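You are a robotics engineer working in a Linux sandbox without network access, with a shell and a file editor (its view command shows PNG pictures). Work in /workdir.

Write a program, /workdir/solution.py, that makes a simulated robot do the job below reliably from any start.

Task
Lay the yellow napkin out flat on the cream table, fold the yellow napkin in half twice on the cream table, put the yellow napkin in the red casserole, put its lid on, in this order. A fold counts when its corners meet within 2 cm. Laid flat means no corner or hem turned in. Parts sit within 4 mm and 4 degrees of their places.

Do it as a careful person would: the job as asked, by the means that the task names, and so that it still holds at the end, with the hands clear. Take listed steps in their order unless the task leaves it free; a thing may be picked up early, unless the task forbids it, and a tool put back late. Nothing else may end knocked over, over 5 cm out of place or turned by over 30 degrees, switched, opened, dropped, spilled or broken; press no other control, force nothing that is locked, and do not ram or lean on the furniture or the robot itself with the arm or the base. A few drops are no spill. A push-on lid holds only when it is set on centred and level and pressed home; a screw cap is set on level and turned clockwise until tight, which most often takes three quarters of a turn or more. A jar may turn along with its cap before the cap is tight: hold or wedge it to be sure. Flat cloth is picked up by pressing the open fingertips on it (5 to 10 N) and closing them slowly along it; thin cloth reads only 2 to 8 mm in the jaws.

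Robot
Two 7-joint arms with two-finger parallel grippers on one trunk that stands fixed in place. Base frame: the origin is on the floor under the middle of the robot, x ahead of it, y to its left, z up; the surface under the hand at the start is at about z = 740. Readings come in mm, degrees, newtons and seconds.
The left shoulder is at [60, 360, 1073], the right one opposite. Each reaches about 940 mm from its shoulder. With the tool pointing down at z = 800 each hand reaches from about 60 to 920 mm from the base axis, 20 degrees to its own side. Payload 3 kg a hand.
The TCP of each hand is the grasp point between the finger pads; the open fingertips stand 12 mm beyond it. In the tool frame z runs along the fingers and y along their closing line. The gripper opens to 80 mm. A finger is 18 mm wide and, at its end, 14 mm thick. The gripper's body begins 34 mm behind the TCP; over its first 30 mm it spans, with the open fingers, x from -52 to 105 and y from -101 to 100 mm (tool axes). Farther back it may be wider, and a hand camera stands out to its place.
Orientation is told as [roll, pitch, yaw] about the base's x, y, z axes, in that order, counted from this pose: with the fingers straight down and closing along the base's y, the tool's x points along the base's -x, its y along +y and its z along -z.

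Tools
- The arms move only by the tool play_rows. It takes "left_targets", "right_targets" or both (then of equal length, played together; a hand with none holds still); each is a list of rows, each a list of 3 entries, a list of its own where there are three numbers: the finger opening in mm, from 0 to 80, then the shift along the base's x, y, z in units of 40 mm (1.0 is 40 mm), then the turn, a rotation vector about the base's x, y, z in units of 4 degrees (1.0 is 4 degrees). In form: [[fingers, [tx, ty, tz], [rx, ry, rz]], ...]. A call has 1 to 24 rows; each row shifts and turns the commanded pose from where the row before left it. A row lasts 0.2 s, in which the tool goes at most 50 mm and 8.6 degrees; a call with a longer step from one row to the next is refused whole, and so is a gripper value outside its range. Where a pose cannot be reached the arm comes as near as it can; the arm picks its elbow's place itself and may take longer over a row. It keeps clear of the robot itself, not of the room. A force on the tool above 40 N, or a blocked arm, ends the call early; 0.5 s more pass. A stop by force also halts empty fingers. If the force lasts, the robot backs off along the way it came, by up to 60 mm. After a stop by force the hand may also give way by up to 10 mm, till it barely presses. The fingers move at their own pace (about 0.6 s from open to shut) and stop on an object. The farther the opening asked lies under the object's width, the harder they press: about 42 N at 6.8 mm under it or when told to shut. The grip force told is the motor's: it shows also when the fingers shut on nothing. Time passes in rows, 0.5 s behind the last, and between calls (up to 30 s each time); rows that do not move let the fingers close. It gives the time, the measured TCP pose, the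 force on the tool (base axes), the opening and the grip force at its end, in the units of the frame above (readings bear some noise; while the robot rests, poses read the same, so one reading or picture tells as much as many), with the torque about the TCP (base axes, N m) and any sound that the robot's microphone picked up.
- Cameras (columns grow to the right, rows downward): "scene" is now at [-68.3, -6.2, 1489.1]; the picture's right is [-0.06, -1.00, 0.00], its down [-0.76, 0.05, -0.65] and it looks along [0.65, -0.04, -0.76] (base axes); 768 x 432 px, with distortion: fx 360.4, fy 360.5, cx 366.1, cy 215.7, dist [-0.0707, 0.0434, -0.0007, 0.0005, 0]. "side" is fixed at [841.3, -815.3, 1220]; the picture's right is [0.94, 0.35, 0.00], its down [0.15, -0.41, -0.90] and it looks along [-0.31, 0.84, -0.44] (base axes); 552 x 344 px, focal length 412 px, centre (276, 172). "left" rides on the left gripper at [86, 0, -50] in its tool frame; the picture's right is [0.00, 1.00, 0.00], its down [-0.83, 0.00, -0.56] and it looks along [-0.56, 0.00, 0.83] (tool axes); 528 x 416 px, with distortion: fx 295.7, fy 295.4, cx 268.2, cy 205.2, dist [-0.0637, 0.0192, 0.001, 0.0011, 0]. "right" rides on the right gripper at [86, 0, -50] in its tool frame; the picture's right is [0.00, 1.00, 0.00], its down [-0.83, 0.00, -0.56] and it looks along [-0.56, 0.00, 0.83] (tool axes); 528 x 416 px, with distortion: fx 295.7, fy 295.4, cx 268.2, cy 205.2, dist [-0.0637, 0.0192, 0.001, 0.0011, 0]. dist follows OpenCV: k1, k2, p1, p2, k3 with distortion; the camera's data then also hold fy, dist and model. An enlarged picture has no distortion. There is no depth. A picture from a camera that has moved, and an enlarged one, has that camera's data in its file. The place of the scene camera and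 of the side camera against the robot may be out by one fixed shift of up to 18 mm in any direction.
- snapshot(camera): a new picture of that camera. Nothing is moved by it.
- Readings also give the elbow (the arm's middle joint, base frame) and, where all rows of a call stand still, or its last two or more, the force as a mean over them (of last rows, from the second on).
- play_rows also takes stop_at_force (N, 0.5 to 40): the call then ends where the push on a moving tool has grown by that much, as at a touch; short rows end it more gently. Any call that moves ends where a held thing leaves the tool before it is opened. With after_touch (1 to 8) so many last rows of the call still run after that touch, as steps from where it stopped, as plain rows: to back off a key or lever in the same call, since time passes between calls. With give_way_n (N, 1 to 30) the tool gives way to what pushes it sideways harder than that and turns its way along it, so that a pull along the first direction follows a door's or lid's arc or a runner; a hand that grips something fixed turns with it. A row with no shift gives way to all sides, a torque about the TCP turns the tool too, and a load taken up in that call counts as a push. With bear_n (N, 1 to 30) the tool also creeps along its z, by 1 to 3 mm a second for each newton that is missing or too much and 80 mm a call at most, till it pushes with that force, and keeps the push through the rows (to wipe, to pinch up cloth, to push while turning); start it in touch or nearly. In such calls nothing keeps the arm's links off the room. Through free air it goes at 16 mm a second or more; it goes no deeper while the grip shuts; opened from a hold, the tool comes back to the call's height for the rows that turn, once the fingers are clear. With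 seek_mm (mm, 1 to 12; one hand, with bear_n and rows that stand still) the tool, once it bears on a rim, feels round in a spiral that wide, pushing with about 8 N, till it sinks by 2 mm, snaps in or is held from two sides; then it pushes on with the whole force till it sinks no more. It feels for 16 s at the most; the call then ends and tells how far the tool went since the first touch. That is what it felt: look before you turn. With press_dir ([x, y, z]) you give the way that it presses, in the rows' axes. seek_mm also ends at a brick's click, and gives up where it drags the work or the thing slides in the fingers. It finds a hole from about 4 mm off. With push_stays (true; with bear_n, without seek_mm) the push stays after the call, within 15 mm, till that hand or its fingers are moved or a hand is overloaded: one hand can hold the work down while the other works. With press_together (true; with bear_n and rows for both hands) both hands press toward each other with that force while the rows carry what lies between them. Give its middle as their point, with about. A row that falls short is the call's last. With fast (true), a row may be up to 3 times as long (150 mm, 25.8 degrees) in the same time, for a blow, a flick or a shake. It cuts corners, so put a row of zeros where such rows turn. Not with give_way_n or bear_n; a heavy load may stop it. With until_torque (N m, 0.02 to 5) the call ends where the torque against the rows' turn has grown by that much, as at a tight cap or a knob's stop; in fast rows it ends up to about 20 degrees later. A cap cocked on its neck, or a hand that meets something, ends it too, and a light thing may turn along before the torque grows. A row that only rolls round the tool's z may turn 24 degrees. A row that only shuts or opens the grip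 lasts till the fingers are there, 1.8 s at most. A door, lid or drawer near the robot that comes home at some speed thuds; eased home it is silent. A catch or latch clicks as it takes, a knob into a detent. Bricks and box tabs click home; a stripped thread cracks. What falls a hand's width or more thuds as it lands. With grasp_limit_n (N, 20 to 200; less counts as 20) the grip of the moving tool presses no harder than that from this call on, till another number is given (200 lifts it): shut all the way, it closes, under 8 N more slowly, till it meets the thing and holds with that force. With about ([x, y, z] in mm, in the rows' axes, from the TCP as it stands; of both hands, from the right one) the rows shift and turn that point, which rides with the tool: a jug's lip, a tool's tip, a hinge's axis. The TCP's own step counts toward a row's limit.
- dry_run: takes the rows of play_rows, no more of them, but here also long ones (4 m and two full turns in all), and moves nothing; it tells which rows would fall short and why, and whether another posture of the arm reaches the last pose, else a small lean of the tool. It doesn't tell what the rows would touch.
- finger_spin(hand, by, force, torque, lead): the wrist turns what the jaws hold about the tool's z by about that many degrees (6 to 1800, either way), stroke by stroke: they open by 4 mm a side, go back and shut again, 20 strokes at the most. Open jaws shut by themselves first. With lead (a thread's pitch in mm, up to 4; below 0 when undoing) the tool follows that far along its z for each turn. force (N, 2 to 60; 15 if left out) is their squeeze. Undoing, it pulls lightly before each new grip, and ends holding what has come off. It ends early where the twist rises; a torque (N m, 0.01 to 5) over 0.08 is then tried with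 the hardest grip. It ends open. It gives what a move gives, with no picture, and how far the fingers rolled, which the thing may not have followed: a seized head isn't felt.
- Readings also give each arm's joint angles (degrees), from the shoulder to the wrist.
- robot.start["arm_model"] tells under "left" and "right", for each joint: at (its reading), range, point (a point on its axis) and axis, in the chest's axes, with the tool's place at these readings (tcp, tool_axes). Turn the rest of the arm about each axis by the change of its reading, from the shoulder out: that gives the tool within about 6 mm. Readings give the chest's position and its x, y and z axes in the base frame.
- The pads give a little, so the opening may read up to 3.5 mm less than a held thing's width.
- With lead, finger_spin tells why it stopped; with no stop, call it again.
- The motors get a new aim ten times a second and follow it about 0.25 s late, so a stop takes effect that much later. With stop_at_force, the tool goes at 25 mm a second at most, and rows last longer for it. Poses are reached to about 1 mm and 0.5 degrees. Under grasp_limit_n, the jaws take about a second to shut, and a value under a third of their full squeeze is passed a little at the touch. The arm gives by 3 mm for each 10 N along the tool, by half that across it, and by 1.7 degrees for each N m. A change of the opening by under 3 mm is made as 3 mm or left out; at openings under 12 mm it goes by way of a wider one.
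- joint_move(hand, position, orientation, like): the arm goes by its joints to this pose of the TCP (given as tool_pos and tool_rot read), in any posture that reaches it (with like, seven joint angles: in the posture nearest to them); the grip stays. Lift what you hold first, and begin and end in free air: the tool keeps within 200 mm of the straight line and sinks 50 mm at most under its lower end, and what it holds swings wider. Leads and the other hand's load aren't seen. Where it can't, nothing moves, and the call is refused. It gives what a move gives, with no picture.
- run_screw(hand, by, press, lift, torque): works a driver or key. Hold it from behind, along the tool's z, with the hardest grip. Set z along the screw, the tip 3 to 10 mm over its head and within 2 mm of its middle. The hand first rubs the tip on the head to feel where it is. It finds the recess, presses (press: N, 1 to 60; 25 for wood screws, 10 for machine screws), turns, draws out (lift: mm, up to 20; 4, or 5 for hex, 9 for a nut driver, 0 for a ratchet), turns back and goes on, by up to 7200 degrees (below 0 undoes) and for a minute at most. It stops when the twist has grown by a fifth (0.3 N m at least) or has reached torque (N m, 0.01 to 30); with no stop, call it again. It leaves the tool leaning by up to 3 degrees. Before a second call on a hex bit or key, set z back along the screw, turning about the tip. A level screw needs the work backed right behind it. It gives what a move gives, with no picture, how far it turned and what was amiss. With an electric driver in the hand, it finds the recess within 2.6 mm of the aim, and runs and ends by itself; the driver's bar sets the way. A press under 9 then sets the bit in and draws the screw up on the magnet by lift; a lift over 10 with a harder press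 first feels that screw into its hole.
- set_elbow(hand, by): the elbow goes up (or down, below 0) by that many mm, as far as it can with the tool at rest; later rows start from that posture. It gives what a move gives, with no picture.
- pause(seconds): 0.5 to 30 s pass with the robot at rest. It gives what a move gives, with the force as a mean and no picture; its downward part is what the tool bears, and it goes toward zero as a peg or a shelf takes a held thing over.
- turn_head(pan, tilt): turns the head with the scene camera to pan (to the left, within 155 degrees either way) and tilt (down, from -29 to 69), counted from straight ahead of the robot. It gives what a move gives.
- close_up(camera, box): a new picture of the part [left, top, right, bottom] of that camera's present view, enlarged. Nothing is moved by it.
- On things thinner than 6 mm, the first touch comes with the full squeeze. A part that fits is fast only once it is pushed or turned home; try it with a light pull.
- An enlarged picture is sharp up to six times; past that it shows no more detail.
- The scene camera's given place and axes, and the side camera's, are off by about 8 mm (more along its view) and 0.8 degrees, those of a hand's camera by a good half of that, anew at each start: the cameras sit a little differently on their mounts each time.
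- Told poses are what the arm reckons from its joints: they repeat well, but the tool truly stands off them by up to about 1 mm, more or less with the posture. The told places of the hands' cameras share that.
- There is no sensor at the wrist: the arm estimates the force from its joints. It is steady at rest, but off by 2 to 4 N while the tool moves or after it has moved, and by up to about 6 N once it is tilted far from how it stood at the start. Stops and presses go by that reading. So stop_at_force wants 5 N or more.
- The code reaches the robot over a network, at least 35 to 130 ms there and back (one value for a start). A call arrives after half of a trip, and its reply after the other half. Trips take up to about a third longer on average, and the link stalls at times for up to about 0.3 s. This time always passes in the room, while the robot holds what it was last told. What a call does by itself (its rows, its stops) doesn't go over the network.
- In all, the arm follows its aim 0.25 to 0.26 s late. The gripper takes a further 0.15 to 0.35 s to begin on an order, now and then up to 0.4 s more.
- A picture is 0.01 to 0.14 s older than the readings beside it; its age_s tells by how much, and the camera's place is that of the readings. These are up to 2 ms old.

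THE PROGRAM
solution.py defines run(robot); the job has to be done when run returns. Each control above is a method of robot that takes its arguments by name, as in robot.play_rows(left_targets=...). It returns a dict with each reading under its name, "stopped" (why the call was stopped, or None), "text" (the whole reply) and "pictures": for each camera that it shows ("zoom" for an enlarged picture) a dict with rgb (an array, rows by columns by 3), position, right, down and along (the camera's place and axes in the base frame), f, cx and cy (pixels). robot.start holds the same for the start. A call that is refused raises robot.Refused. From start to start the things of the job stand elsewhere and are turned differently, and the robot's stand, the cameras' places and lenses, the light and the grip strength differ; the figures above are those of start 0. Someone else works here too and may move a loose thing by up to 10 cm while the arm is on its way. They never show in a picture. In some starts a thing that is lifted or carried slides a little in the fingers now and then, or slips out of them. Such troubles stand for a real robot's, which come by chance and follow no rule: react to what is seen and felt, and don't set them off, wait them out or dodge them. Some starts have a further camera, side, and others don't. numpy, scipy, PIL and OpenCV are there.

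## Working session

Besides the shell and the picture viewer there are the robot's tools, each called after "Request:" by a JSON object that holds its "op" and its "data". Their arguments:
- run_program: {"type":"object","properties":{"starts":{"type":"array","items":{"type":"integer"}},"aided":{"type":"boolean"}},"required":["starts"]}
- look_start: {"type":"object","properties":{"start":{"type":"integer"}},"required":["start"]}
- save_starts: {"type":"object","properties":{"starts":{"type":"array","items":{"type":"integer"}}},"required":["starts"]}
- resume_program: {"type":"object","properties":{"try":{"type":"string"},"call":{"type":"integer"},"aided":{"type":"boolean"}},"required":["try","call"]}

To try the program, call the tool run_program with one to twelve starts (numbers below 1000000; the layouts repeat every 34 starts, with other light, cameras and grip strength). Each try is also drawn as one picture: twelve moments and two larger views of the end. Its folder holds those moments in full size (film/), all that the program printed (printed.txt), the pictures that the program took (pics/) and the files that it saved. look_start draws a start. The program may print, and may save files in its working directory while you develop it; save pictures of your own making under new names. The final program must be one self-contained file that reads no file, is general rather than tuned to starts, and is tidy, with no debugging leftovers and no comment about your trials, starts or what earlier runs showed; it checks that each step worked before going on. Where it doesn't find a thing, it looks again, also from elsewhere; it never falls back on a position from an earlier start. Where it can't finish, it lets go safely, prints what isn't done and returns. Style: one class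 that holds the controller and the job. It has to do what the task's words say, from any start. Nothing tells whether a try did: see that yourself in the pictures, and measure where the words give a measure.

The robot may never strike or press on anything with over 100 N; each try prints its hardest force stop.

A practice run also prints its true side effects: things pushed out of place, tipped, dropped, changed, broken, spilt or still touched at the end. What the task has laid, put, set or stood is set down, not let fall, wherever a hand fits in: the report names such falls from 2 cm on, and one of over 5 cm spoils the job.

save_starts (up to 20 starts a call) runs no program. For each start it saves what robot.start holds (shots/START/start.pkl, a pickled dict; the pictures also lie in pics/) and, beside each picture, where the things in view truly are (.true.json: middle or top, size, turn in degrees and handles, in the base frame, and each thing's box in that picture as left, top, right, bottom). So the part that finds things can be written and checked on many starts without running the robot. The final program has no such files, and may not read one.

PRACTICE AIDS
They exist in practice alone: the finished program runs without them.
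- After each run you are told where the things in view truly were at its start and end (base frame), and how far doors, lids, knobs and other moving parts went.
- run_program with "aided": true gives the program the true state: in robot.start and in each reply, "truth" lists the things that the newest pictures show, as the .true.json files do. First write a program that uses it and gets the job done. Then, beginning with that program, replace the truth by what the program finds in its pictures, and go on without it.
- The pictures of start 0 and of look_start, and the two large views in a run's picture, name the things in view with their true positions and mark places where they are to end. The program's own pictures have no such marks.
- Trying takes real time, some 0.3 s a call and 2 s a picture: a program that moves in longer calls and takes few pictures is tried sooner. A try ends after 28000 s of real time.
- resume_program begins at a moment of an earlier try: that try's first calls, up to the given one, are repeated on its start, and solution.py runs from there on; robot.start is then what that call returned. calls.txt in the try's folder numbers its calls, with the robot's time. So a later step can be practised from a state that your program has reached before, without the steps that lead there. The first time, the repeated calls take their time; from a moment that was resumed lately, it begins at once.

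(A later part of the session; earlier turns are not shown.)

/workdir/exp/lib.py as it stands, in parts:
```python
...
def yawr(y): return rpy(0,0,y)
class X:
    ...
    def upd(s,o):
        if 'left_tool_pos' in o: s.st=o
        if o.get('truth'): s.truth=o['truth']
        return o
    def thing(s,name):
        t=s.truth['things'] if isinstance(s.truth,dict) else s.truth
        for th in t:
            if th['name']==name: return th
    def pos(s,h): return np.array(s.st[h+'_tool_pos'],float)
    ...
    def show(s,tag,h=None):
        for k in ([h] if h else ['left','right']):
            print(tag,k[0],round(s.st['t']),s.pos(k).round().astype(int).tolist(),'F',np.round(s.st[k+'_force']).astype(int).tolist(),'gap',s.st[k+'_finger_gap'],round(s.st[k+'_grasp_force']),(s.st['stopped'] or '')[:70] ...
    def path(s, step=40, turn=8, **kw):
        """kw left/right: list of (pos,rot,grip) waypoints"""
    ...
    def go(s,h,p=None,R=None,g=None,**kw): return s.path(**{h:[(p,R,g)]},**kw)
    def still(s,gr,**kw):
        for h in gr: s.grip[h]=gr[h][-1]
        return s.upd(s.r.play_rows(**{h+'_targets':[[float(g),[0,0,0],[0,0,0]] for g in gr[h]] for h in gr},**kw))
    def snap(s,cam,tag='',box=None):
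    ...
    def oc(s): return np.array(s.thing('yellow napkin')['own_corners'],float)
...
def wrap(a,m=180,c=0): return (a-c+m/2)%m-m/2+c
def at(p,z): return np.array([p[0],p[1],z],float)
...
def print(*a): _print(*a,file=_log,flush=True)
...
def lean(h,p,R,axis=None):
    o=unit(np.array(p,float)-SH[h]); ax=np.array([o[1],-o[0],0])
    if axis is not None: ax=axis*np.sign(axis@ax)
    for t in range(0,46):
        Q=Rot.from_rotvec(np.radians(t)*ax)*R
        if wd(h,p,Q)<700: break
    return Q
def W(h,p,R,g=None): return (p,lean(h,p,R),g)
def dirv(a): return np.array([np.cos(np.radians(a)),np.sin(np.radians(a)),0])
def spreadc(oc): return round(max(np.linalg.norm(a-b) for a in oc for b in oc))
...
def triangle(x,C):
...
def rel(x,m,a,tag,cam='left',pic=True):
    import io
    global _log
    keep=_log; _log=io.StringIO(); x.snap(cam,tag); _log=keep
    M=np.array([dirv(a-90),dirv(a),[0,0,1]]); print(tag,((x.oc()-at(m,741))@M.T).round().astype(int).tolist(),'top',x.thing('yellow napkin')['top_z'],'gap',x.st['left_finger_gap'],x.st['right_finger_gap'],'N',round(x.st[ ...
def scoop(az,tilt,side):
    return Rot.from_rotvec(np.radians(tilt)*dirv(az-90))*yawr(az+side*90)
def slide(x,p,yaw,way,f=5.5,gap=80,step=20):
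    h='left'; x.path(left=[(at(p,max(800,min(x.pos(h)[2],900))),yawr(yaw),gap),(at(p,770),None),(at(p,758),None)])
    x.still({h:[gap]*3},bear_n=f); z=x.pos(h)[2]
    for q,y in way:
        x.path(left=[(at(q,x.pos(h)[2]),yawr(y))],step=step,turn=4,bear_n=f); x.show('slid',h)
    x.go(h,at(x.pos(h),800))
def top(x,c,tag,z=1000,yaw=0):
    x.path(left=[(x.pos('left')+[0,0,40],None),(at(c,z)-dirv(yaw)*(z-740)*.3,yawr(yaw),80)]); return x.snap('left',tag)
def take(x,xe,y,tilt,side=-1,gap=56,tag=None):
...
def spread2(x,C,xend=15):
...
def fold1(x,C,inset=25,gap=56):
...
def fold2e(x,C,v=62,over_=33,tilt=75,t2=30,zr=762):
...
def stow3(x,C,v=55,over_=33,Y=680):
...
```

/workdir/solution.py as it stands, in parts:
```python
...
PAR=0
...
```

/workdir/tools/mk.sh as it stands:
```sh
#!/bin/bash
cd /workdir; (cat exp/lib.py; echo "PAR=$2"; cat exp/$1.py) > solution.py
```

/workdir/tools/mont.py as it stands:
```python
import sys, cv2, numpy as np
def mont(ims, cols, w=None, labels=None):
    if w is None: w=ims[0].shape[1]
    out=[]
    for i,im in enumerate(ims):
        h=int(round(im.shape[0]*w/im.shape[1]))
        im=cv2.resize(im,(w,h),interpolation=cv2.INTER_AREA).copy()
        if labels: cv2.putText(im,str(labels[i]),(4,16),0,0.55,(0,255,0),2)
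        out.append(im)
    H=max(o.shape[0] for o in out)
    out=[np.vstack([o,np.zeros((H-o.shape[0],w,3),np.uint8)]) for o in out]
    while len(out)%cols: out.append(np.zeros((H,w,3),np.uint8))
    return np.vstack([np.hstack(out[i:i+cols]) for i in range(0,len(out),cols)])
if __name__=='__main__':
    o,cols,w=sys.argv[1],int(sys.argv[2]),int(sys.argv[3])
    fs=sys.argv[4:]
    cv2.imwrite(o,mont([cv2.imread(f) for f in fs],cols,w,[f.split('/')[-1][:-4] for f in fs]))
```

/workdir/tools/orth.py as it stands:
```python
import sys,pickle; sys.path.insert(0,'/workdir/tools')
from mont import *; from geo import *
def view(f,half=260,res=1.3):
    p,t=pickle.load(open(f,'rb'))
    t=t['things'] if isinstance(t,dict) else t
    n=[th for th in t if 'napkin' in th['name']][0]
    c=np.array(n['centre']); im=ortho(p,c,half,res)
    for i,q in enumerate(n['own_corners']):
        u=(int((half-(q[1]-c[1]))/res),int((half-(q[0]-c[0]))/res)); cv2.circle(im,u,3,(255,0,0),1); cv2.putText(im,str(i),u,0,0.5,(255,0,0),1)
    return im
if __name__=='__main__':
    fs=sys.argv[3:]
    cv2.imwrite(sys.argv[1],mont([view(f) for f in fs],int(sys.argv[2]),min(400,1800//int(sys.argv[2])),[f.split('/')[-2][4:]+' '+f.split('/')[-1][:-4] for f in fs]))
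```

View /workdir/view/m0.png

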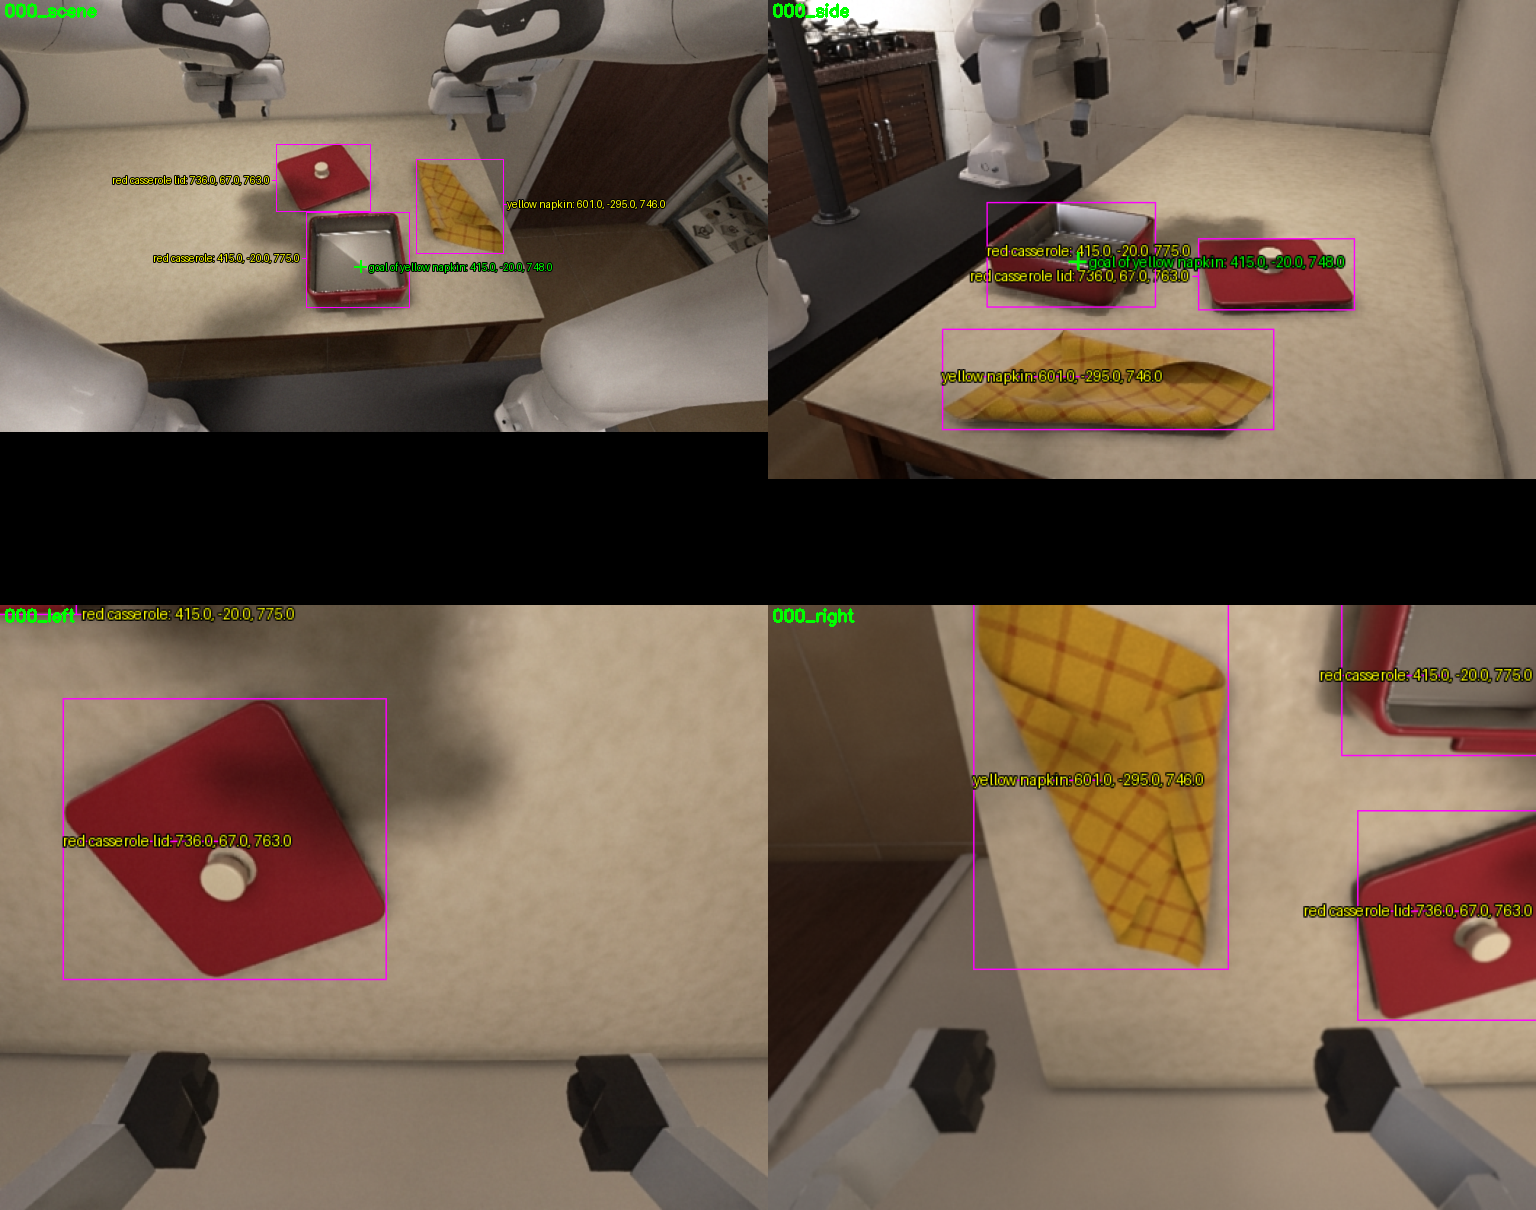

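```bash
cd /workdir; cat >> exp/lib.py <<'EOF'
def lid(x,C):
    h='left'; L=x.thing('red casserole lid'); c=np.array(L['centre'])
    x.path(left=[(x.pos(h)+[0,0,30],None,80),W(h,[c[0]-80,c[1],1000],yawr(0))]); x.snap(h,'lid')
    L=x.thing('red casserole lid'); c=np.array(L['centre']); a=wrap(L['yaw'],90); 
    x.path(left=[W(h,at(c,840),yawr(a/2),60)]); x.snap(h,'knob')
    p=at(c,772); R=lean(h,p,yawr(a/2))
    x.path(left=[(p+[0,0,30],R),(p,R)],step=20); x.still({h:[0,0,0]}); x.show('knob',h)
    x.go(h,p+[0,0,90],step=20); x.upd(x.r.pause(seconds=.5)); x.show('lift',h); x.snap(h,'held'); print(x.thing('red casserole lid'))
    R2=yawr(-a)*R
    x.path(left=[(at(C,865),R2)],step=25); x.snap(h,'above'); x.snap('scene','above'); print(x.thing('red casserole lid'))
    x.go(h,at(C,850)); x.go(h,at(C,820),step=5,stop_at_force=8); x.show('down',h); x.snap(h,'on'); print(x.thing('red casserole lid'))
    x.still({h:[60,60]}); x.go(h,x.pos(h)+[0,0,60]); top(x,C,'end',1000); print(x.thing('red casserole lid'),x.thing('red casserole'))
EOF
cat > exp/e35.py <<'EOF'
def run(robot):
    x=X(robot); C=np.array(x.thing('red casserole')['centre'])
    try:
        triangle(x,C); spread2(x,C); fold1(x,C); fold2e(x,C); stow3(x,C); lid(x,C)
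    except Exception as e: print('EXC',repr(e))
EOF
tools/mk.sh e35 0
```

```text
(no output)
```

Request:
{"op": "run_program", "data": {"starts": [1,2,3,5,22,27], "aided": true}}

```text
start 1: the program ran to its end; ended at 214 s after 116 calls; force stops 0; side effects: none; picture: runs/063_start1/film.png
truly, at the start (base frame, mm): yellow napkin middle [671.0, -247.0, 746.0], its own corners [[598.0, -236.0, 741.0], [480.0, -309.0, 743.0], [695.0, -187.0, 748.0], [873.0, -221.0, 750.0]], 53% lying open; cream table top [697.0, 395.0, 740.0], turned -90.0 degrees; hot box top [465.0, 30.0, 748.0], turned -90.0 degrees; red casserole lid middle [775.0, 61.0, 763.0], turned 111.0 degrees; red casserole middle [465.0, 30.0, 775.0], turned -90.0 degrees
truly, at the end (base frame, mm): yellow napkin middle [487.0, 26.0, 752.0], its own corners [[415.0, -35.0, 749.0], [415.0, -28.0, 750.0], [447.0, -71.0, 756.0], [418.0, -42.0, 749.0]], 29% lying open; cream table top [697.0, 395.0, 740.0], turned -90.0 degrees; red casserole lid middle [465.0, 30.0, 824.0], turned 90.0 degrees; red casserole middle [465.0, 30.0, 775.0], turned -90.0 degrees

start 2: the program ran to its end; ended at 201 s after 112 calls; force stops 0; side effects: none; picture: runs/063_start2/film.png
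truly, at the start (base frame, mm): yellow napkin middle [682.0, -289.0, 746.0], its own corners [[610.0, -296.0, 741.0], [518.0, -404.0, 743.0], [688.0, -223.0, 748.0], [869.0, -205.0, 749.0]], 54% lying open; cream table top [647.0, 345.0, 740.0], turned -90.0 degrees; hot box top [415.0, -20.0, 748.0], turned -90.0 degrees; red casserole lid middle [730.0, 27.0, 763.0], turned 17.0 degrees; red casserole middle [415.0, -20.0, 775.0], turned -90.0 degrees
truly, at the end (base frame, mm): yellow napkin middle [439.0, -25.0, 753.0], its own corners [[367.0, -91.0, 750.0], [373.0, -91.0, 752.0], [373.0, -98.0, 749.0], [367.0, -92.0, 749.0]], 27% lying open; cream table top [647.0, 345.0, 740.0], turned -90.0 degrees; red casserole lid middle [415.0, -20.0, 824.0], turned 0.0 degrees; red casserole middle [415.0, -20.0, 775.0], turned -90.0 degrees

start 3: the program ran to its end; ended at 203 s after 111 calls; force stops 0; side effects: none; picture: runs/063_start3/film.png
truly, at the start (base frame, mm): yellow napkin middle [592.0, -320.0, 746.0], its own corners [[512.0, -321.0, 741.0], [416.0, -415.0, 743.0], [607.0, -256.0, 753.0], [785.0, -259.0, 754.0]], 53% lying open; cream table top [647.0, 295.0, 740.0], turned -90.0 degrees; hot box top [415.0, -70.0, 748.0], turned -90.0 degrees; red casserole lid middle [771.0, -47.0, 763.0], turned 113.0 degrees; red casserole middle [415.0, -70.0, 775.0], turned -90.0 degrees
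truly, at the end (base frame, mm): yellow napkin middle [606.0, -60.0, 755.0], its own corners [[539.0, -128.0, 749.0], [541.0, -127.0, 752.0], [555.0, -138.0, 753.0], [542.0, -132.0, 749.0]], 27% lying open; cream table top [647.0, 295.0, 740.0], turned -90.0 degrees; hot box top [579.0, -58.0, 748.0], turned -84.0 degrees; red casserole lid middle [842.0, -135.0, 763.0], turned 106.0 degrees; red casserole middle [579.0, -58.0, 775.0], turned -84.0 degrees

start 5: the program ran to its end; ended at 191 s after 112 calls; force stops 3, the hardest at 56 N; side effects: none; picture: runs/063_start5/film.png
truly, at the start (base frame, mm): yellow napkin middle [658.0, -383.0, 745.0], its own corners [[579.0, -384.0, 741.0], [490.0, -491.0, 742.0], [665.0, -320.0, 743.0], [847.0, -307.0, 751.0]], 54% lying open; cream table top [648.0, 245.0, 740.0], turned -90.0 degrees; hot box top [415.0, -120.0, 748.0], turned -90.0 degrees; red casserole lid middle [789.0, -56.0, 763.0], turned 97.0 degrees; red casserole middle [415.0, -120.0, 775.0], turned -90.0 degrees
truly, at the end (base frame, mm): yellow napkin middle [440.0, -115.0, 754.0], its own corners [[360.0, -170.0, 758.0], [445.0, -94.0, 751.0], [379.0, -155.0, 756.0], [364.0, -177.0, 762.0]], 27% lying open; cream table top [648.0, 245.0, 740.0], turned -90.0 degrees; hot box top [415.0, -120.0, 748.0], turned -90.0 degrees; red casserole lid middle [789.0, -56.0, 763.0], turned 97.0 degrees; red casserole middle [415.0, -120.0, 775.0], turned -90.0 degrees

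start 22: the program ran to its end; ended at 210 s after 116 calls; force stops 0; side effects: none; picture: runs/063_start22/film.png
truly, at the start (base frame, mm): yellow napkin middle [732.0, -226.0, 746.0], its own corners [[667.0, -249.0, 741.0], [575.0, -351.0, 742.0], [735.0, -163.0, 743.0], [906.0, -119.0, 749.0]], 55% lying open; cream table top [697.0, 395.0, 740.0], turned -90.0 degrees; hot box top [465.0, 30.0, 748.0], turned -90.0 degrees; red casserole lid middle [819.0, 113.0, 763.0], turned 107.0 degrees; red casserole middle [465.0, 30.0, 775.0], turned -90.0 degrees
truly, at the end (base frame, mm): yellow napkin middle [487.0, 25.0, 753.0], its own corners [[412.0, -34.0, 750.0], [418.0, -36.0, 753.0], [438.0, -59.0, 759.0], [417.0, -41.0, 751.0]], 28% lying open; cream table top [697.0, 395.0, 740.0], turned -90.0 degrees; red casserole lid middle [466.0, 30.0, 824.0], turned 90.0 degrees; red casserole middle [465.0, 30.0, 775.0], turned -90.0 degrees

start 27: the program ran to its end; ended at 214 s after 116 calls; force stops 0; side effects: none; picture: runs/063_start27/film.png
truly, at the start (base frame, mm): yellow napkin middle [718.0, -346.0, 746.0], its own corners [[643.0, -335.0, 741.0], [536.0, -429.0, 741.0], [720.0, -280.0, 744.0], [919.0, -304.0, 750.0]], 52% lying open; cream table top [697.0, 295.0, 740.0], turned -90.0 degrees; hot box top [465.0, -70.0, 748.0], turned -90.0 degrees; red casserole lid middle [784.0, -72.0, 763.0], turned -146.0 degrees; red casserole middle [465.0, -70.0, 775.0], turned -90.0 degrees
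truly, at the end (base frame, mm): yellow napkin middle [633.0, -56.0, 754.0], its own corners [[566.0, -135.0, 749.0], [588.0, -126.0, 754.0], [571.0, -123.0, 749.0], [598.0, -155.0, 749.0]], 28% lying open; cream table top [697.0, 295.0, 740.0], turned -90.0 degrees; hot box top [615.0, -55.0, 748.0], turned -80.0 degrees; red casserole lid middle [872.0, -84.0, 763.0], turned -153.0 degrees; red casserole middle [615.0, -55.0, 775.0], turned -80.0 degrees
```

```bash
cd /workdir; for s in 3 27 5; do echo == $s; grep -vE "^(Q|closed|slid|  snap|pressed|opened|grab|taut)" runs/063_start$s/log.txt | cut -c1-220 | tail -22; done
```

```text
== 3
FOLD1 [[4.0, -6.0, 0.0], [1.0, 0.0, 1.0]]
strip angle -0.1 over 30
e_ [[260, -6, 0], [256, -10, 0], [-30, -5, -7], [-31, -5, -3]] top 753.0 gap 2.4 79.9 N 23 0 z 745.6 1001.1
e_ [[260, -7, 0], [256, -10, 0], [250, -8, 3], [260, -6, 1]] top 759.0 gap 79.9 79.9 N 0 0 z 900.2 1001.1
FOLD2 10
e_ [[-29, -65, -7], [-29, -61, -14], [-31, -54, -5], [-29, -64, -6]] top 758.0 gap 79.9 79.9 N 0 0 z 900.3 1001.1
e_ [[-31, -64, 2], [-33, -59, -4], [-31, -54, 7], [-30, -64, 3]] top 759.0 gap 3.5 79.9 N 21 0 z 746.6 1001.0
gap 3.5
e_ [[-48, 73, 249], [-42, 83, 250], [-40, 67, 248], [-49, 67, 248]] top 991.0 gap 3.2 79.9 N 22 0 z 979.0 1001.1
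e_ [[-46, -32, 54], [-42, -25, 56], [-28, -55, 52], [-46, -42, 52]] top 807.0 gap 3.5 79.9 N 22 0 z 784.6 1001.0
NOTE 181 left hand : row 3 (row 3: the arm would meet the other arm; short by 4.0 mm and 0.0 degrees)
NOTE 182 left hand : row 1 (row 1: the arm would meet the other arm; short by 36.0 mm and 0.0 degrees)
e_ [[-48, -51, 38], [-45, -49, 39], [-19, -72, 47], [-46, -55, 39]] top 802.0 gap 16.5 79.9 N 0 0 z 788.9 1001.1
spread 37
NOTE 183 left hand : row 1 (row 1: the arm would meet the other arm; short by 30.0 mm and 0.0 degrees)
knob l 189 [770, -48, 772] F [1, 1, 2] gap 0.0 17 
lift l 192 [772, -48, 862] F [0, 2, 2] gap 0.0 18 
{'name': 'red casserole lid', 'centre': [842.0, -135.0, 763.0], 'size': [222.0, 222.0, 46.0], 'yaw': 106.0, 'tilt': 0, 'foot_top_z': [740.0, 786.0]}
{'name': 'red casserole lid', 'centre': [842.0, -135.0, 763.0], 'size': [222.0, 222.0, 46.0], 'yaw': 106.0, 'tilt': 0, 'foot_top_z': [740.0, 786.0]}
down l 199 [415, -70, 820] F [0, 2, 1] gap 0.0 17 
{'name': 'red casserole lid', 'centre': [842.0, -135.0, 763.0], 'size': [222.0, 222.0, 46.0], 'yaw': 106.0, 'tilt': 0, 'foot_top_z': [740.0, 786.0]}
{'name': 'red casserole lid', 'centre': [842.0, -135.0, 763.0], 'size': [222.0, 222.0, 46.0], 'yaw': 106.0, 'tilt': 0, 'foot_top_z': [740.0, 786.0]} {'name': 'red casserole', 'centre': [579.0, -58.0, 775.0], 'size': [222
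== 27
strip angle -3.1 over 30
strip angle -2.8 over 34
e_ [[265, -16, 0], [242, -18, 0], [-14, 21, -7], [-27, -21, -4]] top 759.0 gap 2.4 79.9 N 40 0 z 746.0 1000.3
e_ [[265, -16, 0], [242, -18, 0], [264, 2, 1], [240, -40, 0]] top 767.0 gap 79.9 79.9 N 0 0 z 899.6 1000.0
FOLD2 48
e_ [[-29, -75, -10], [-30, -52, -12], [-15, -73, 6], [-46, -48, -25]] top 765.0 gap 79.9 79.9 N 0 0 z 900.7 1000.3
e_ [[-31, -75, -3], [-33, -51, -3], [-15, -72, 1], [-54, -47, 9]] top 764.0 gap 3.1 79.9 N 39 0 z 747.3 1000.3
gap 3.1
e_ [[-59, 67, 249], [-36, 78, 249], [-45, 39, 230], [-31, 55, 269]] top 1010.0 gap 3.1 79.9 N 39 0 z 978.0 1000.3
e_ [[-56, -38, 56], [-35, -26, 56], [-53, -41, 38], [-29, -44, 76]] top 817.0 gap 3.1 79.9 N 39 0 z 784.5 1000.4
NOTE 190 left hand : row 3 (row 3: the arm would meet the other arm; short by 4.0 mm and 0.0 degrees)
NOTE 191 left hand : row 1 (row 1: the arm would meet the other arm; short by 36.0 mm and 0.0 degrees)
e_ [[-57, -51, 52], [-36, -45, 50], [-55, -43, 36], [-29, -57, 73]] top 814.0 gap 16.0 79.9 N 0 0 z 788.4 1000.3
spread 47
NOTE 193 left hand : row 1 (row 1: the arm would meet the other arm; short by 30.0 mm and 0.0 degrees)
knob l 199 [785, -72, 774] F [0, 2, 4] gap 0.0 29 
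lift l 203 [784, -72, 859] F [0, -1, 0] gap 0.0 29 
{'name': 'red casserole lid', 'centre': [872.0, -84.0, 763.0], 'size': [222.0, 222.0, 46.0], 'yaw': -153.0, 'tilt': 0, 'foot_top_z': [740.0, 786.0]}
{'name': 'red casserole lid', 'centre': [872.0, -84.0, 763.0], 'size': [222.0, 222.0, 46.0], 'yaw': -153.0, 'tilt': 0, 'foot_top_z': [740.0, 786.0]}
down l 209 [465, -70, 820] F [0, 0, 0] gap 0.0 29 
{'name': 'red casserole lid', 'centre': [872.0, -84.0, 763.0], 'size': [222.0, 222.0, 46.0], 'yaw': -153.0, 'tilt': 0, 'foot_top_z': [740.0, 786.0]}
{'name': 'red casserole lid', 'centre': [872.0, -84.0, 763.0], 'size': [222.0, 222.0, 46.0], 'yaw': -153.0, 'tilt': 0, 'foot_top_z': [740.0, 786.0]} {'name': 'red casserole', 'centre': [615.0, -55.0, 775.0], 'size': [222
== 5
e_ [[-29, -65, -10], [-28, -60, -18], [-31, -61, -8], [-32, -66, -9]] top 754.0 gap 79.6 80.1 N 0 0 z 900.8 999.7
e_ [[-31, -66, 2], [-33, -60, -4], [-31, -62, 11], [-32, -66, 11]] top 756.0 gap 3.3 80.1 N 37 0 z 747.3 999.6
gap 3.3
e_ [[-48, 74, 245], [-40, 85, 249], [-45, 67, 248], [-48, 68, 249]] top 993.0 gap 3.3 80.1 N 38 0 z 978.2 999.6
NOTE 170 left hand : row 14 (row 14: the arm would meet the other arm; short by 5.0 mm and 0.0 degrees)
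e_ [[-48, 20, 93], [-40, 31, 96], [-44, 13, 95], [-47, 14, 96]] top 845.0 gap 3.3 80.1 N 37 0 z 826.0 999.7
NOTE 172 left hand : row 3 (row 3: the arm would meet the other arm; short by 11.0 mm and 0.0 degrees)
NOTE 174 left hand : row 4 (row 4: the arm would meet the other arm; short by 27.0 mm and 0.0 degrees)
e_ [[-55, -50, 17], [30, 26, 10], [-36, -35, 15], [-51, -57, 21]] top 774.0 gap 79.6 80.1 N 0 0 z 916.0 999.6
spread 116
NOTE 175 left hand : row 1 (row 1: the arm would meet the other arm; short by 30.0 mm and 0.0 degrees)
STOP 177 stopped in row 4 (right hand): the force on the tool passed its limit at 56 N (the readings are from after the stop) (hand on the 
STOP 178 stopped in row 4 (left hand): the force on the tool passed its limit at 48 N (the readings are from after the stop) (hand on the o
knob l 180 [478, -114, 899] F [-2, -2, 0] gap 0.0 29 
STOP 182 stopped in row 4 (left hand): the force on the tool passed its limit at 47 N (the readings are from after the stop) (hand on the o
lift l 183 [507, -117, 899] F [-2, 0, -1] gap 0.0 0 
{'name': 'red casserole lid', 'centre': [789.0, -56.0, 763.0], 'size': [222.0, 222.0, 46.0], 'yaw': 97.0, 'tilt': 0, 'foot_top_z': [740.0, 786.0]}
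{'name': 'red casserole lid', 'centre': [789.0, -56.0, 763.0], 'size': [222.0, 222.0, 46.0], 'yaw': 97.0, 'tilt': 0, 'foot_top_z': [740.0, 786.0]}
down l 187 [415, -120, 820] F [0, -1, 0] gap 0.0 0 
{'name': 'red casserole lid', 'centre': [789.0, -56.0, 763.0], 'size': [222.0, 222.0, 46.0], 'yaw': 97.0, 'tilt': 0, 'foot_top_z': [740.0, 786.0]}
NOTE 191 left hand : row 3 (row 3: the arm would meet the other arm; short by 14.0 mm and 3.0 degrees)
{'name': 'red casserole lid', 'centre': [789.0, -56.0, 763.0], 'size': [222.0, 222.0, 46.0], 'yaw': 97.0, 'tilt': 0, 'foot_top_z': [740.0, 786.0]} {'name': 'red casserole', 'centre': [415.0, -120.0, 775.0], 'size': [222.
```

View /workdir/runs/063_start3/film.png

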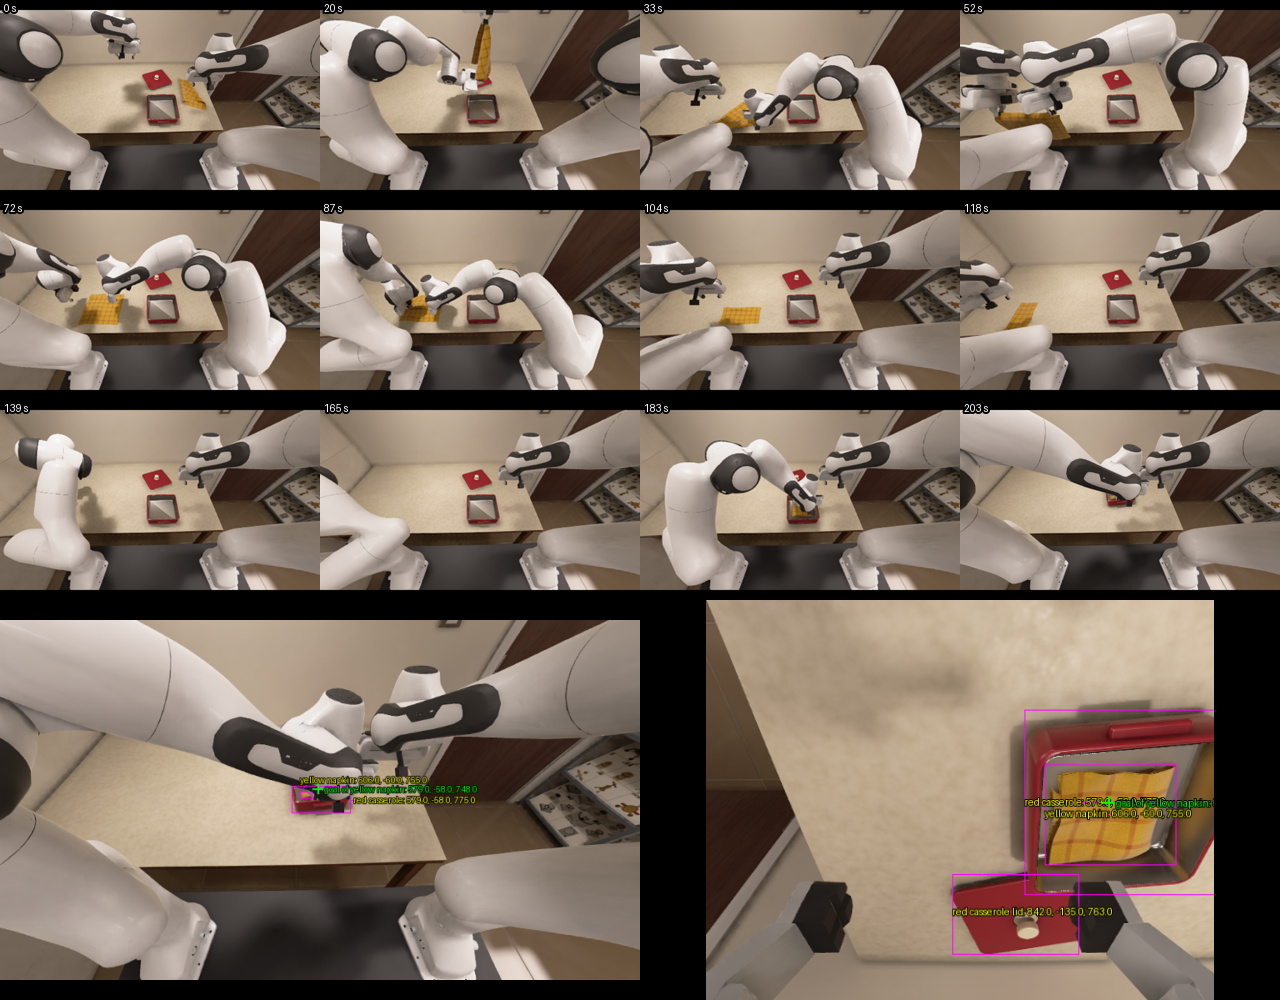

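```bash
cd /workdir; grep -nE "FOLD|flap|flat|  snap.*(flat|fold1)" runs/063_start27/log.txt | cut -c1-200; for s in 1 2 22 3 5; do grep -E "FOLD" runs/063_start$s/log.txt | tr '\n' ' '; grep -n "snapshot" runs/063_start$s/calls.txt | awk '{printf "%s ",$1}'; echo; ls runs/063_start$s/*.pkl | xargs -n1 basename | cut -c2-9 | tr '\n' ' '; echo; done; sed -n 60,64p runs/063_start1/calls.txt | cut -c1-150
```

```text
9:flap [ 12.  21. -28.] low [796. 809.] D 245
14:  snap 4 flat left [[299, 268, 741], [588, 244, 741], [612, 533, 741], [320, 557, 741]] top 750.0 open 0.99
15:Q flat [-10, -42, -2, 159, -2, 64, -10] [30, 1, 12, 128, 0, 50, 43]
23:  snap 5 fold1 left [[371, 238, 741], [368, 263, 741], [391, 550, 741], [348, 527, 741]] top 759.0 open 0.54
24:FOLD1 [[3.0, -25.0, 0.0], [-43.0, -23.0, 0.0]]
39:FOLD2 48
FOLD1 [[4.0, 1.0, 5.0], [0.0, -2.0, 1.0]] FOLD2 16 8:8 15:15 29:29 38:38 51:51 59:59 65:65 69:69 73:73 74:74 82:82 83:83 87:87 91:91 93:93 96:96 97:97 99:99 101:101 106:106 108:108 109:109 112:112 116:116 
01_hang_ 02_tri_l 03_hang2 04_flat_ 05_fold1 06_strip 07_e__le 08_e__le 09_fold2 10_e__le 11_sq_le 12_e__le 13_e__le 14_e__le 15_e__le 16_in_le 17_e__le 18_lid_l 19_knob_ 20_held_ 21_above 22_above 23_on_le 24_end_l 
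FOLD1 [[5.0, -5.0, 0.0], [0.0, 0.0, 1.0]] FOLD2 7 8:8 15:15 24:24 34:34 47:47 55:55 61:61 65:65 69:69 70:70 78:78 79:79 83:83 87:87 89:89 92:92 93:93 95:95 97:97 102:102 104:104 105:105 108:108 112:112 
01_hang_ 02_tri_l 03_hang2 04_flat_ 05_fold1 06_strip 07_e__le 08_e__le 09_fold2 10_e__le 11_sq_le 12_e__le 13_e__le 14_e__le 15_e__le 16_in_le 17_e__le 18_lid_l 19_knob_ 20_held_ 21_above 22_above 23_on_le 24_end_l 
FOLD1 [[7.0, -6.0, 1.0], [-3.0, 4.0, 4.0]] FOLD2 12 8:8 15:15 24:24 33:33 51:51 59:59 65:65 69:69 73:73 74:74 82:82 83:83 87:87 91:91 93:93 96:96 97:97 99:99 101:101 106:106 108:108 109:109 112:112 116:116 
01_hang_ 02_tri_l 03_hang2 04_flat_ 05_fold1 06_strip 07_e__le 08_e__le 09_fold2 10_e__le 11_sq_le 12_e__le 13_e__le 14_e__le 15_e__le 16_in_le 17_e__le 18_lid_l 19_knob_ 20_held_ 21_above 22_above 23_on_le 24_end_l 
FOLD1 [[4.0, -6.0, 0.0], [1.0, 0.0, 1.0]] FOLD2 10 8:8 15:15 24:24 34:34 52:52 60:60 64:64 68:68 69:69 77:77 78:78 82:82 86:86 88:88 91:91 92:92 94:94 96:96 101:101 103:103 104:104 107:107 111:111 
01_hang_ 02_tri_l 03_hang2 04_flat_ 05_fold1 06_strip 07_e__le 08_fold2 09_e__le 10_sq_le 11_e__le 12_e__le 13_e__le 14_e__le 15_in_le 16_e__le 17_lid_l 18_knob_ 19_held_ 20_above 21_above 22_on_le 23_end_l 
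FOLD1 [[5.0, -6.0, 0.0], [-1.0, -3.0, 0.0]] FOLD2 6 8:8 15:15 24:24 34:34 47:47 55:55 61:61 65:65 69:69 70:70 78:78 79:79 83:83 87:87 89:89 92:92 93:93 95:95 97:97 102:102 104:104 105:105 108:108 112:112 
01_hang_ 02_tri_l 03_hang2 04_flat_ 05_fold1 06_strip 07_e__le 08_e__le 09_fold2 10_e__le 11_sq_le 12_e__le 13_e__le 14_e__le 15_e__le 16_in_le 17_e__le 18_lid_l 19_knob_ 20_held_ 21_above 22_above 23_on_le 24_end_l 
60 124.8 s play_rows
61 126.0 s play_rows
62 126.9 s play_rows
63 127.9 s play_rows
64 129.8 s play_rows
```

```bash
cd /workdir; python3 tools/orth.py view/m0.png 4 runs/063_start27/v04*.pkl runs/063_start27/v05*.pkl runs/063_start1/v04*.pkl runs/063_start1/v05*.pkl; sed -n 14,24p runs/063_start27/log.txt | cut -c1-160
```

```text
  snap 4 flat left [[299, 268, 741], [588, 244, 741], [612, 533, 741], [320, 557, 741]] top 750.0 open 0.99
Q flat [-10, -42, -2, 159, -2, 64, -10] [30, 1, 12, 128, 0, 50, 43]
closed r 78 [445, 280, 754] F [0, 0, 6] gap 2.0 39 
closed l 78 [464, 520, 753] F [-2, 0, 6] gap 0.0 29 
closed l 92 [465, 522, 754] F [1, 1, 8] gap 7.8 8 
taut l 98 [455, 524, 935] F [-2, -1, -1] gap 2.0 39 
taut 8
Q fold1 [-2, 28, -16, 132, 6, 35, -112] [45, 79, 21, 37, -10, 75, -36]
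NOTE 104 right hand : row 3 (row 3: the arm is stretched; short by 5.0 mm and 0.0 degrees)
  snap 5 fold1 left [[371, 238, 741], [368, 263, 741], [391, 550, 741], [348, 527, 741]] top 759.0 open 0.54
FOLD1 [[3.0, -25.0, 0.0], [-43.0, -23.0, 0.0]]
```

View /workdir/view/m0.png

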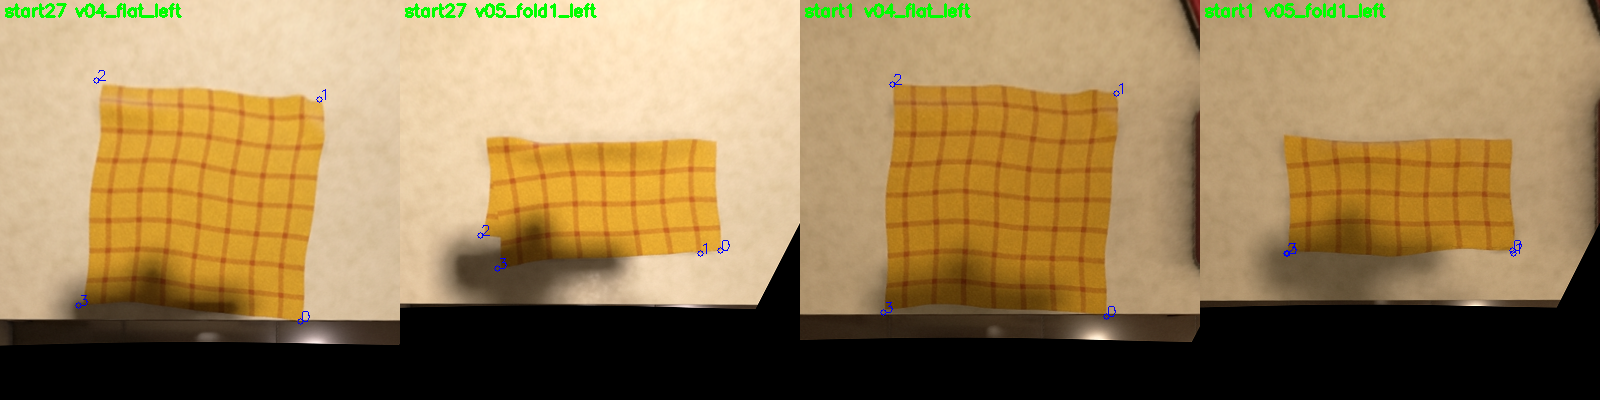

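```bash
cd /workdir; cat >> exp/lib.py <<'EOF'
def stow4(x,C,mode,over_=33,Y=680,wipe=False,v=30,rel_=16):
    xe=C[0]-160; x.go('right',[400,-480,1050]); oc=x.oc(); Q=oc.mean(0); c=Q+[-62,62,0]; O=np.array([xe,Y,0])
    if mode=='A':
        slide(x,c,90,[([xe-over_+72,Y,0],90)],gap=50); top(x,[xe+90,Y],'sq',900,yaw=45); Q=x.oc().mean(0); y=Q[1]+68; off=0; drag=0
    if mode=='B':
        slide(x,c,90,[([xe+150,Y,0],30),([xe+120,Y,0],-45),([xe-over_-8+90,Y,0],-45)],gap=50); top(x,[xe+90,Y],'sq',900,yaw=0); Q=x.oc().mean(0); y=Q[1]; off=0; drag=45
    if mode=='C':
        slide(x,c,90,[([xe+150,Y,0],45),([xe+110,Y,0],0),([xe-over_+62,Y,0],0)],gap=50); top(x,[xe+90,Y],'sq',900,yaw=45); Q=x.oc().mean(0); y=Q[1]+v; off=66-v; drag=0
    rel(x,O,90,'e_')
    take(x,xe,y,75,side=1); g=x.pos('left'); print('gap',x.st['left_finger_gap'])
    n=dirv(90+drag); B=C+np.array([-off,0,0]); k=1.35 if mode=='B' else 1
    P=lambda a,z: (at(B+n*a*k,z),yawr(drag))
    x.path(left=[(g+[30,0,60],scoop(0,55,1)),([xe+110,g[1],900],scoop(0,15,1)),([470,500,1000],yawr(45)),P(170 if wipe else 72,1000)],step=25)
    x.upd(x.r.pause(seconds=1)); rel(x,C,90,'hang'); x.snap('scene','hangc',box=[200,100,440,300])
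    hi=45 if mode=='B' else 0
    x.path(left=[P(a,z) for a,z in (((170,900+hi),(100,895+hi),(50,875+hi*.7),(20,842+hi*.4)) if wipe else ((72,885+hi),(66,868+hi),(35,842+hi*.6)))+((-5,802),(-28,783))],step=15); rel(x,C,90,'down')
    x.path(left=[(None,None,rel_),(None,None,rel_),P(-62,783),P(-62,850)],step=12)
    top(x,C,'in',960); rel(x,C,90,'end'); print('spread',spreadc(x.oc()))
EOF
cat > exp/e36.py <<'EOF'
def run(robot):
    x=X(robot); x.snap('scene','s'); x.snap('left','s')
    C=np.array(PAR[0]+[775.])
    try:
        stow4(x,C,**PAR[1])
    except Exception as e: print('EXC',repr(e))
EOF
tools/mk.sh e36 "[[465,30],dict(mode='A',wipe=True)]"
```

```text
(no output)
```

Request:
{"op": "resume_program", "data": {"try": "063_start1", "call": 74, "aided": true}}

```text
start 1: the program ran to its end; ended at 188 s after 25 calls; force stops 0; side effects: none; picture: runs/064_start1/film.png
truly, at the start (base frame, mm): yellow napkin middle [671.0, -247.0, 746.0], its own corners [[598.0, -236.0, 741.0], [480.0, -309.0, 743.0], [695.0, -187.0, 748.0], [873.0, -221.0, 750.0]], 53% lying open; cream table top [697.0, 395.0, 740.0], turned -90.0 degrees; hot box top [465.0, 30.0, 748.0], turned -90.0 degrees; red casserole lid middle [775.0, 61.0, 763.0], turned 111.0 degrees; red casserole middle [465.0, 30.0, 775.0], turned -90.0 degrees
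truly, at the end (base frame, mm): yellow napkin middle [464.0, -9.0, 754.0], its own corners [[403.0, 74.0, 749.0], [402.0, 66.0, 751.0], [386.0, 33.0, 749.0], [399.0, 64.0, 749.0]], 25% lying open; cream table top [697.0, 395.0, 740.0], turned -90.0 degrees; hot box top [465.0, 30.0, 748.0], turned -90.0 degrees; red casserole lid middle [775.0, 61.0, 763.0], turned 111.0 degrees; red casserole middle [465.0, 30.0, 775.0], turned -90.0 degrees
```

```bash
cd /workdir; tools/mk.sh e36 "[[465,30],dict(mode='B')]"
```

```text
(no output)
```

Request:
{"op": "resume_program", "data": {"try": "063_start1", "call": 74, "aided": true}}

```text
start 1: the program ran to its end; ended at 197 s after 27 calls; force stops 0; side effects: none; picture: runs/065_start1/film.png
truly, at the start (base frame, mm): yellow napkin middle [671.0, -247.0, 746.0], its own corners [[598.0, -236.0, 741.0], [480.0, -309.0, 743.0], [695.0, -187.0, 748.0], [873.0, -221.0, 750.0]], 53% lying open; cream table top [697.0, 395.0, 740.0], turned -90.0 degrees; hot box top [465.0, 30.0, 748.0], turned -90.0 degrees; red casserole lid middle [775.0, 61.0, 763.0], turned 111.0 degrees; red casserole middle [465.0, 30.0, 775.0], turned -90.0 degrees
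truly, at the end (base frame, mm): yellow napkin middle [465.0, 33.0, 757.0], its own corners [[522.0, -39.0, 750.0], [521.0, -33.0, 753.0], [536.0, -32.0, 749.0], [531.0, -36.0, 749.0]], 26% lying open; cream table top [697.0, 395.0, 740.0], turned -90.0 degrees; hot box top [465.0, 30.0, 748.0], turned -90.0 degrees; red casserole lid middle [775.0, 61.0, 763.0], turned 111.0 degrees; red casserole middle [465.0, 30.0, 775.0], turned -90.0 degrees
```

```bash
cd /workdir; tools/mk.sh e36 "[[465,30],dict(mode='C')]"
```

```text
(no output)
```

Request:
{"op": "resume_program", "data": {"try": "063_start1", "call": 74, "aided": true}}

```text
start 1: the program ran to its end; ended at 192 s after 26 calls; force stops 0; side effects: none; picture: runs/066_start1/film.png
truly, at the start (base frame, mm): yellow napkin middle [671.0, -247.0, 746.0], its own corners [[598.0, -236.0, 741.0], [480.0, -309.0, 743.0], [695.0, -187.0, 748.0], [873.0, -221.0, 750.0]], 53% lying open; cream table top [697.0, 395.0, 740.0], turned -90.0 degrees; hot box top [465.0, 30.0, 748.0], turned -90.0 degrees; red casserole lid middle [775.0, 61.0, 763.0], turned 111.0 degrees; red casserole middle [465.0, 30.0, 775.0], turned -90.0 degrees
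truly, at the end (base frame, mm): yellow napkin middle [462.0, 28.0, 756.0], its own corners [[388.0, -30.0, 749.0], [389.0, -27.0, 752.0], [402.0, -42.0, 749.0], [392.0, -35.0, 749.0]], 26% lying open; cream table top [697.0, 395.0, 740.0], turned -90.0 degrees; hot box top [465.0, 30.0, 748.0], turned -90.0 degrees; red casserole lid middle [775.0, 61.0, 763.0], turned 111.0 degrees; red casserole middle [465.0, 30.0, 775.0], turned -90.0 degrees
```

```bash
cd /workdir; for r in 064 065 066; do grep -E "^(e_|gap|hang|down|end|spread|EXC|NOTE|STOP)" runs/${r}_*/log.txt | cut -c1-130; done; python3 tools/mont.py view/m0.png 3 500 runs/06[456]_*/*hangc*.png runs/06[456]_*/*_in_left.png
```

```text
e_ [[110, -59, 2], [110, -62, 0], [92, -68, 2], [107, -65, 2]] top 756.0 gap 80.0 80.0 N 0 0 z 899.9 1050.4
gap 2.9
hang [[-52, 160, 121], [-54, 171, 126], [-72, 141, 154], [-60, 156, 126]] top 1025.0 gap 2.7 80.0 N 26 0 z 999.0 1050.1
down [[-60, 78, 8], [-59, 76, 9], [-75, 37, 8], [-63, 68, 8]] top 809.0 gap 2.7 80.0 N 27 0 z 783.9 1050.1
end [[-62, 44, 8], [-63, 36, 10], [-79, 3, 8], [-66, 34, 8]] top 789.0 gap 80.0 80.0 N 0 0 z 960.0 1050.1
spread 44
e_ [[-39, -11, -5], [-36, -9, -19], [-35, 7, -1], [-41, -4, -5]] top 763.0 gap 80.0 80.0 N 0 0 z 900.1 1050.0
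gap 3.6
hang [[-73, 65, 278], [-74, 68, 279], [-61, 76, 271], [-69, 68, 277]] top 1020.0 gap 3.4 80.0 N 27 0 z 997.8 1050.1
down [[23, -31, 63], [23, -28, 63], [35, -20, 55], [27, -28, 61]] top 804.0 gap 3.4 80.0 N 27 0 z 782.4 1050.2
end [[57, -69, 9], [56, -63, 12], [71, -62, 8], [66, -66, 8]] top 776.0 gap 79.6 80.0 N 0 0 z 959.1 1050.0
spread 16
e_ [[-27, -69, -3], [-27, -69, -11], [-34, -54, -6], [-32, -66, -5]] top 761.0 gap 80.0 80.0 N 0 0 z 900.7 1050.1
gap 3.4
hang [[-70, 73, 265], [-69, 82, 266], [-57, 72, 271], [-67, 72, 269]] top 1012.0 gap 3.4 80.0 N 27 0 z 997.8 1050.1
down [[-70, -28, 51], [-68, -20, 52], [-56, -29, 58], [-67, -29, 55]] top 799.0 gap 3.6 80.0 N 27 0 z 784.2 1050.2
end [[-77, -60, 8], [-76, -57, 11], [-63, -72, 8], [-73, -65, 8]] top 775.0 gap 79.8 80.0 N 0 0 z 960.1 1050.1
spread 20
```

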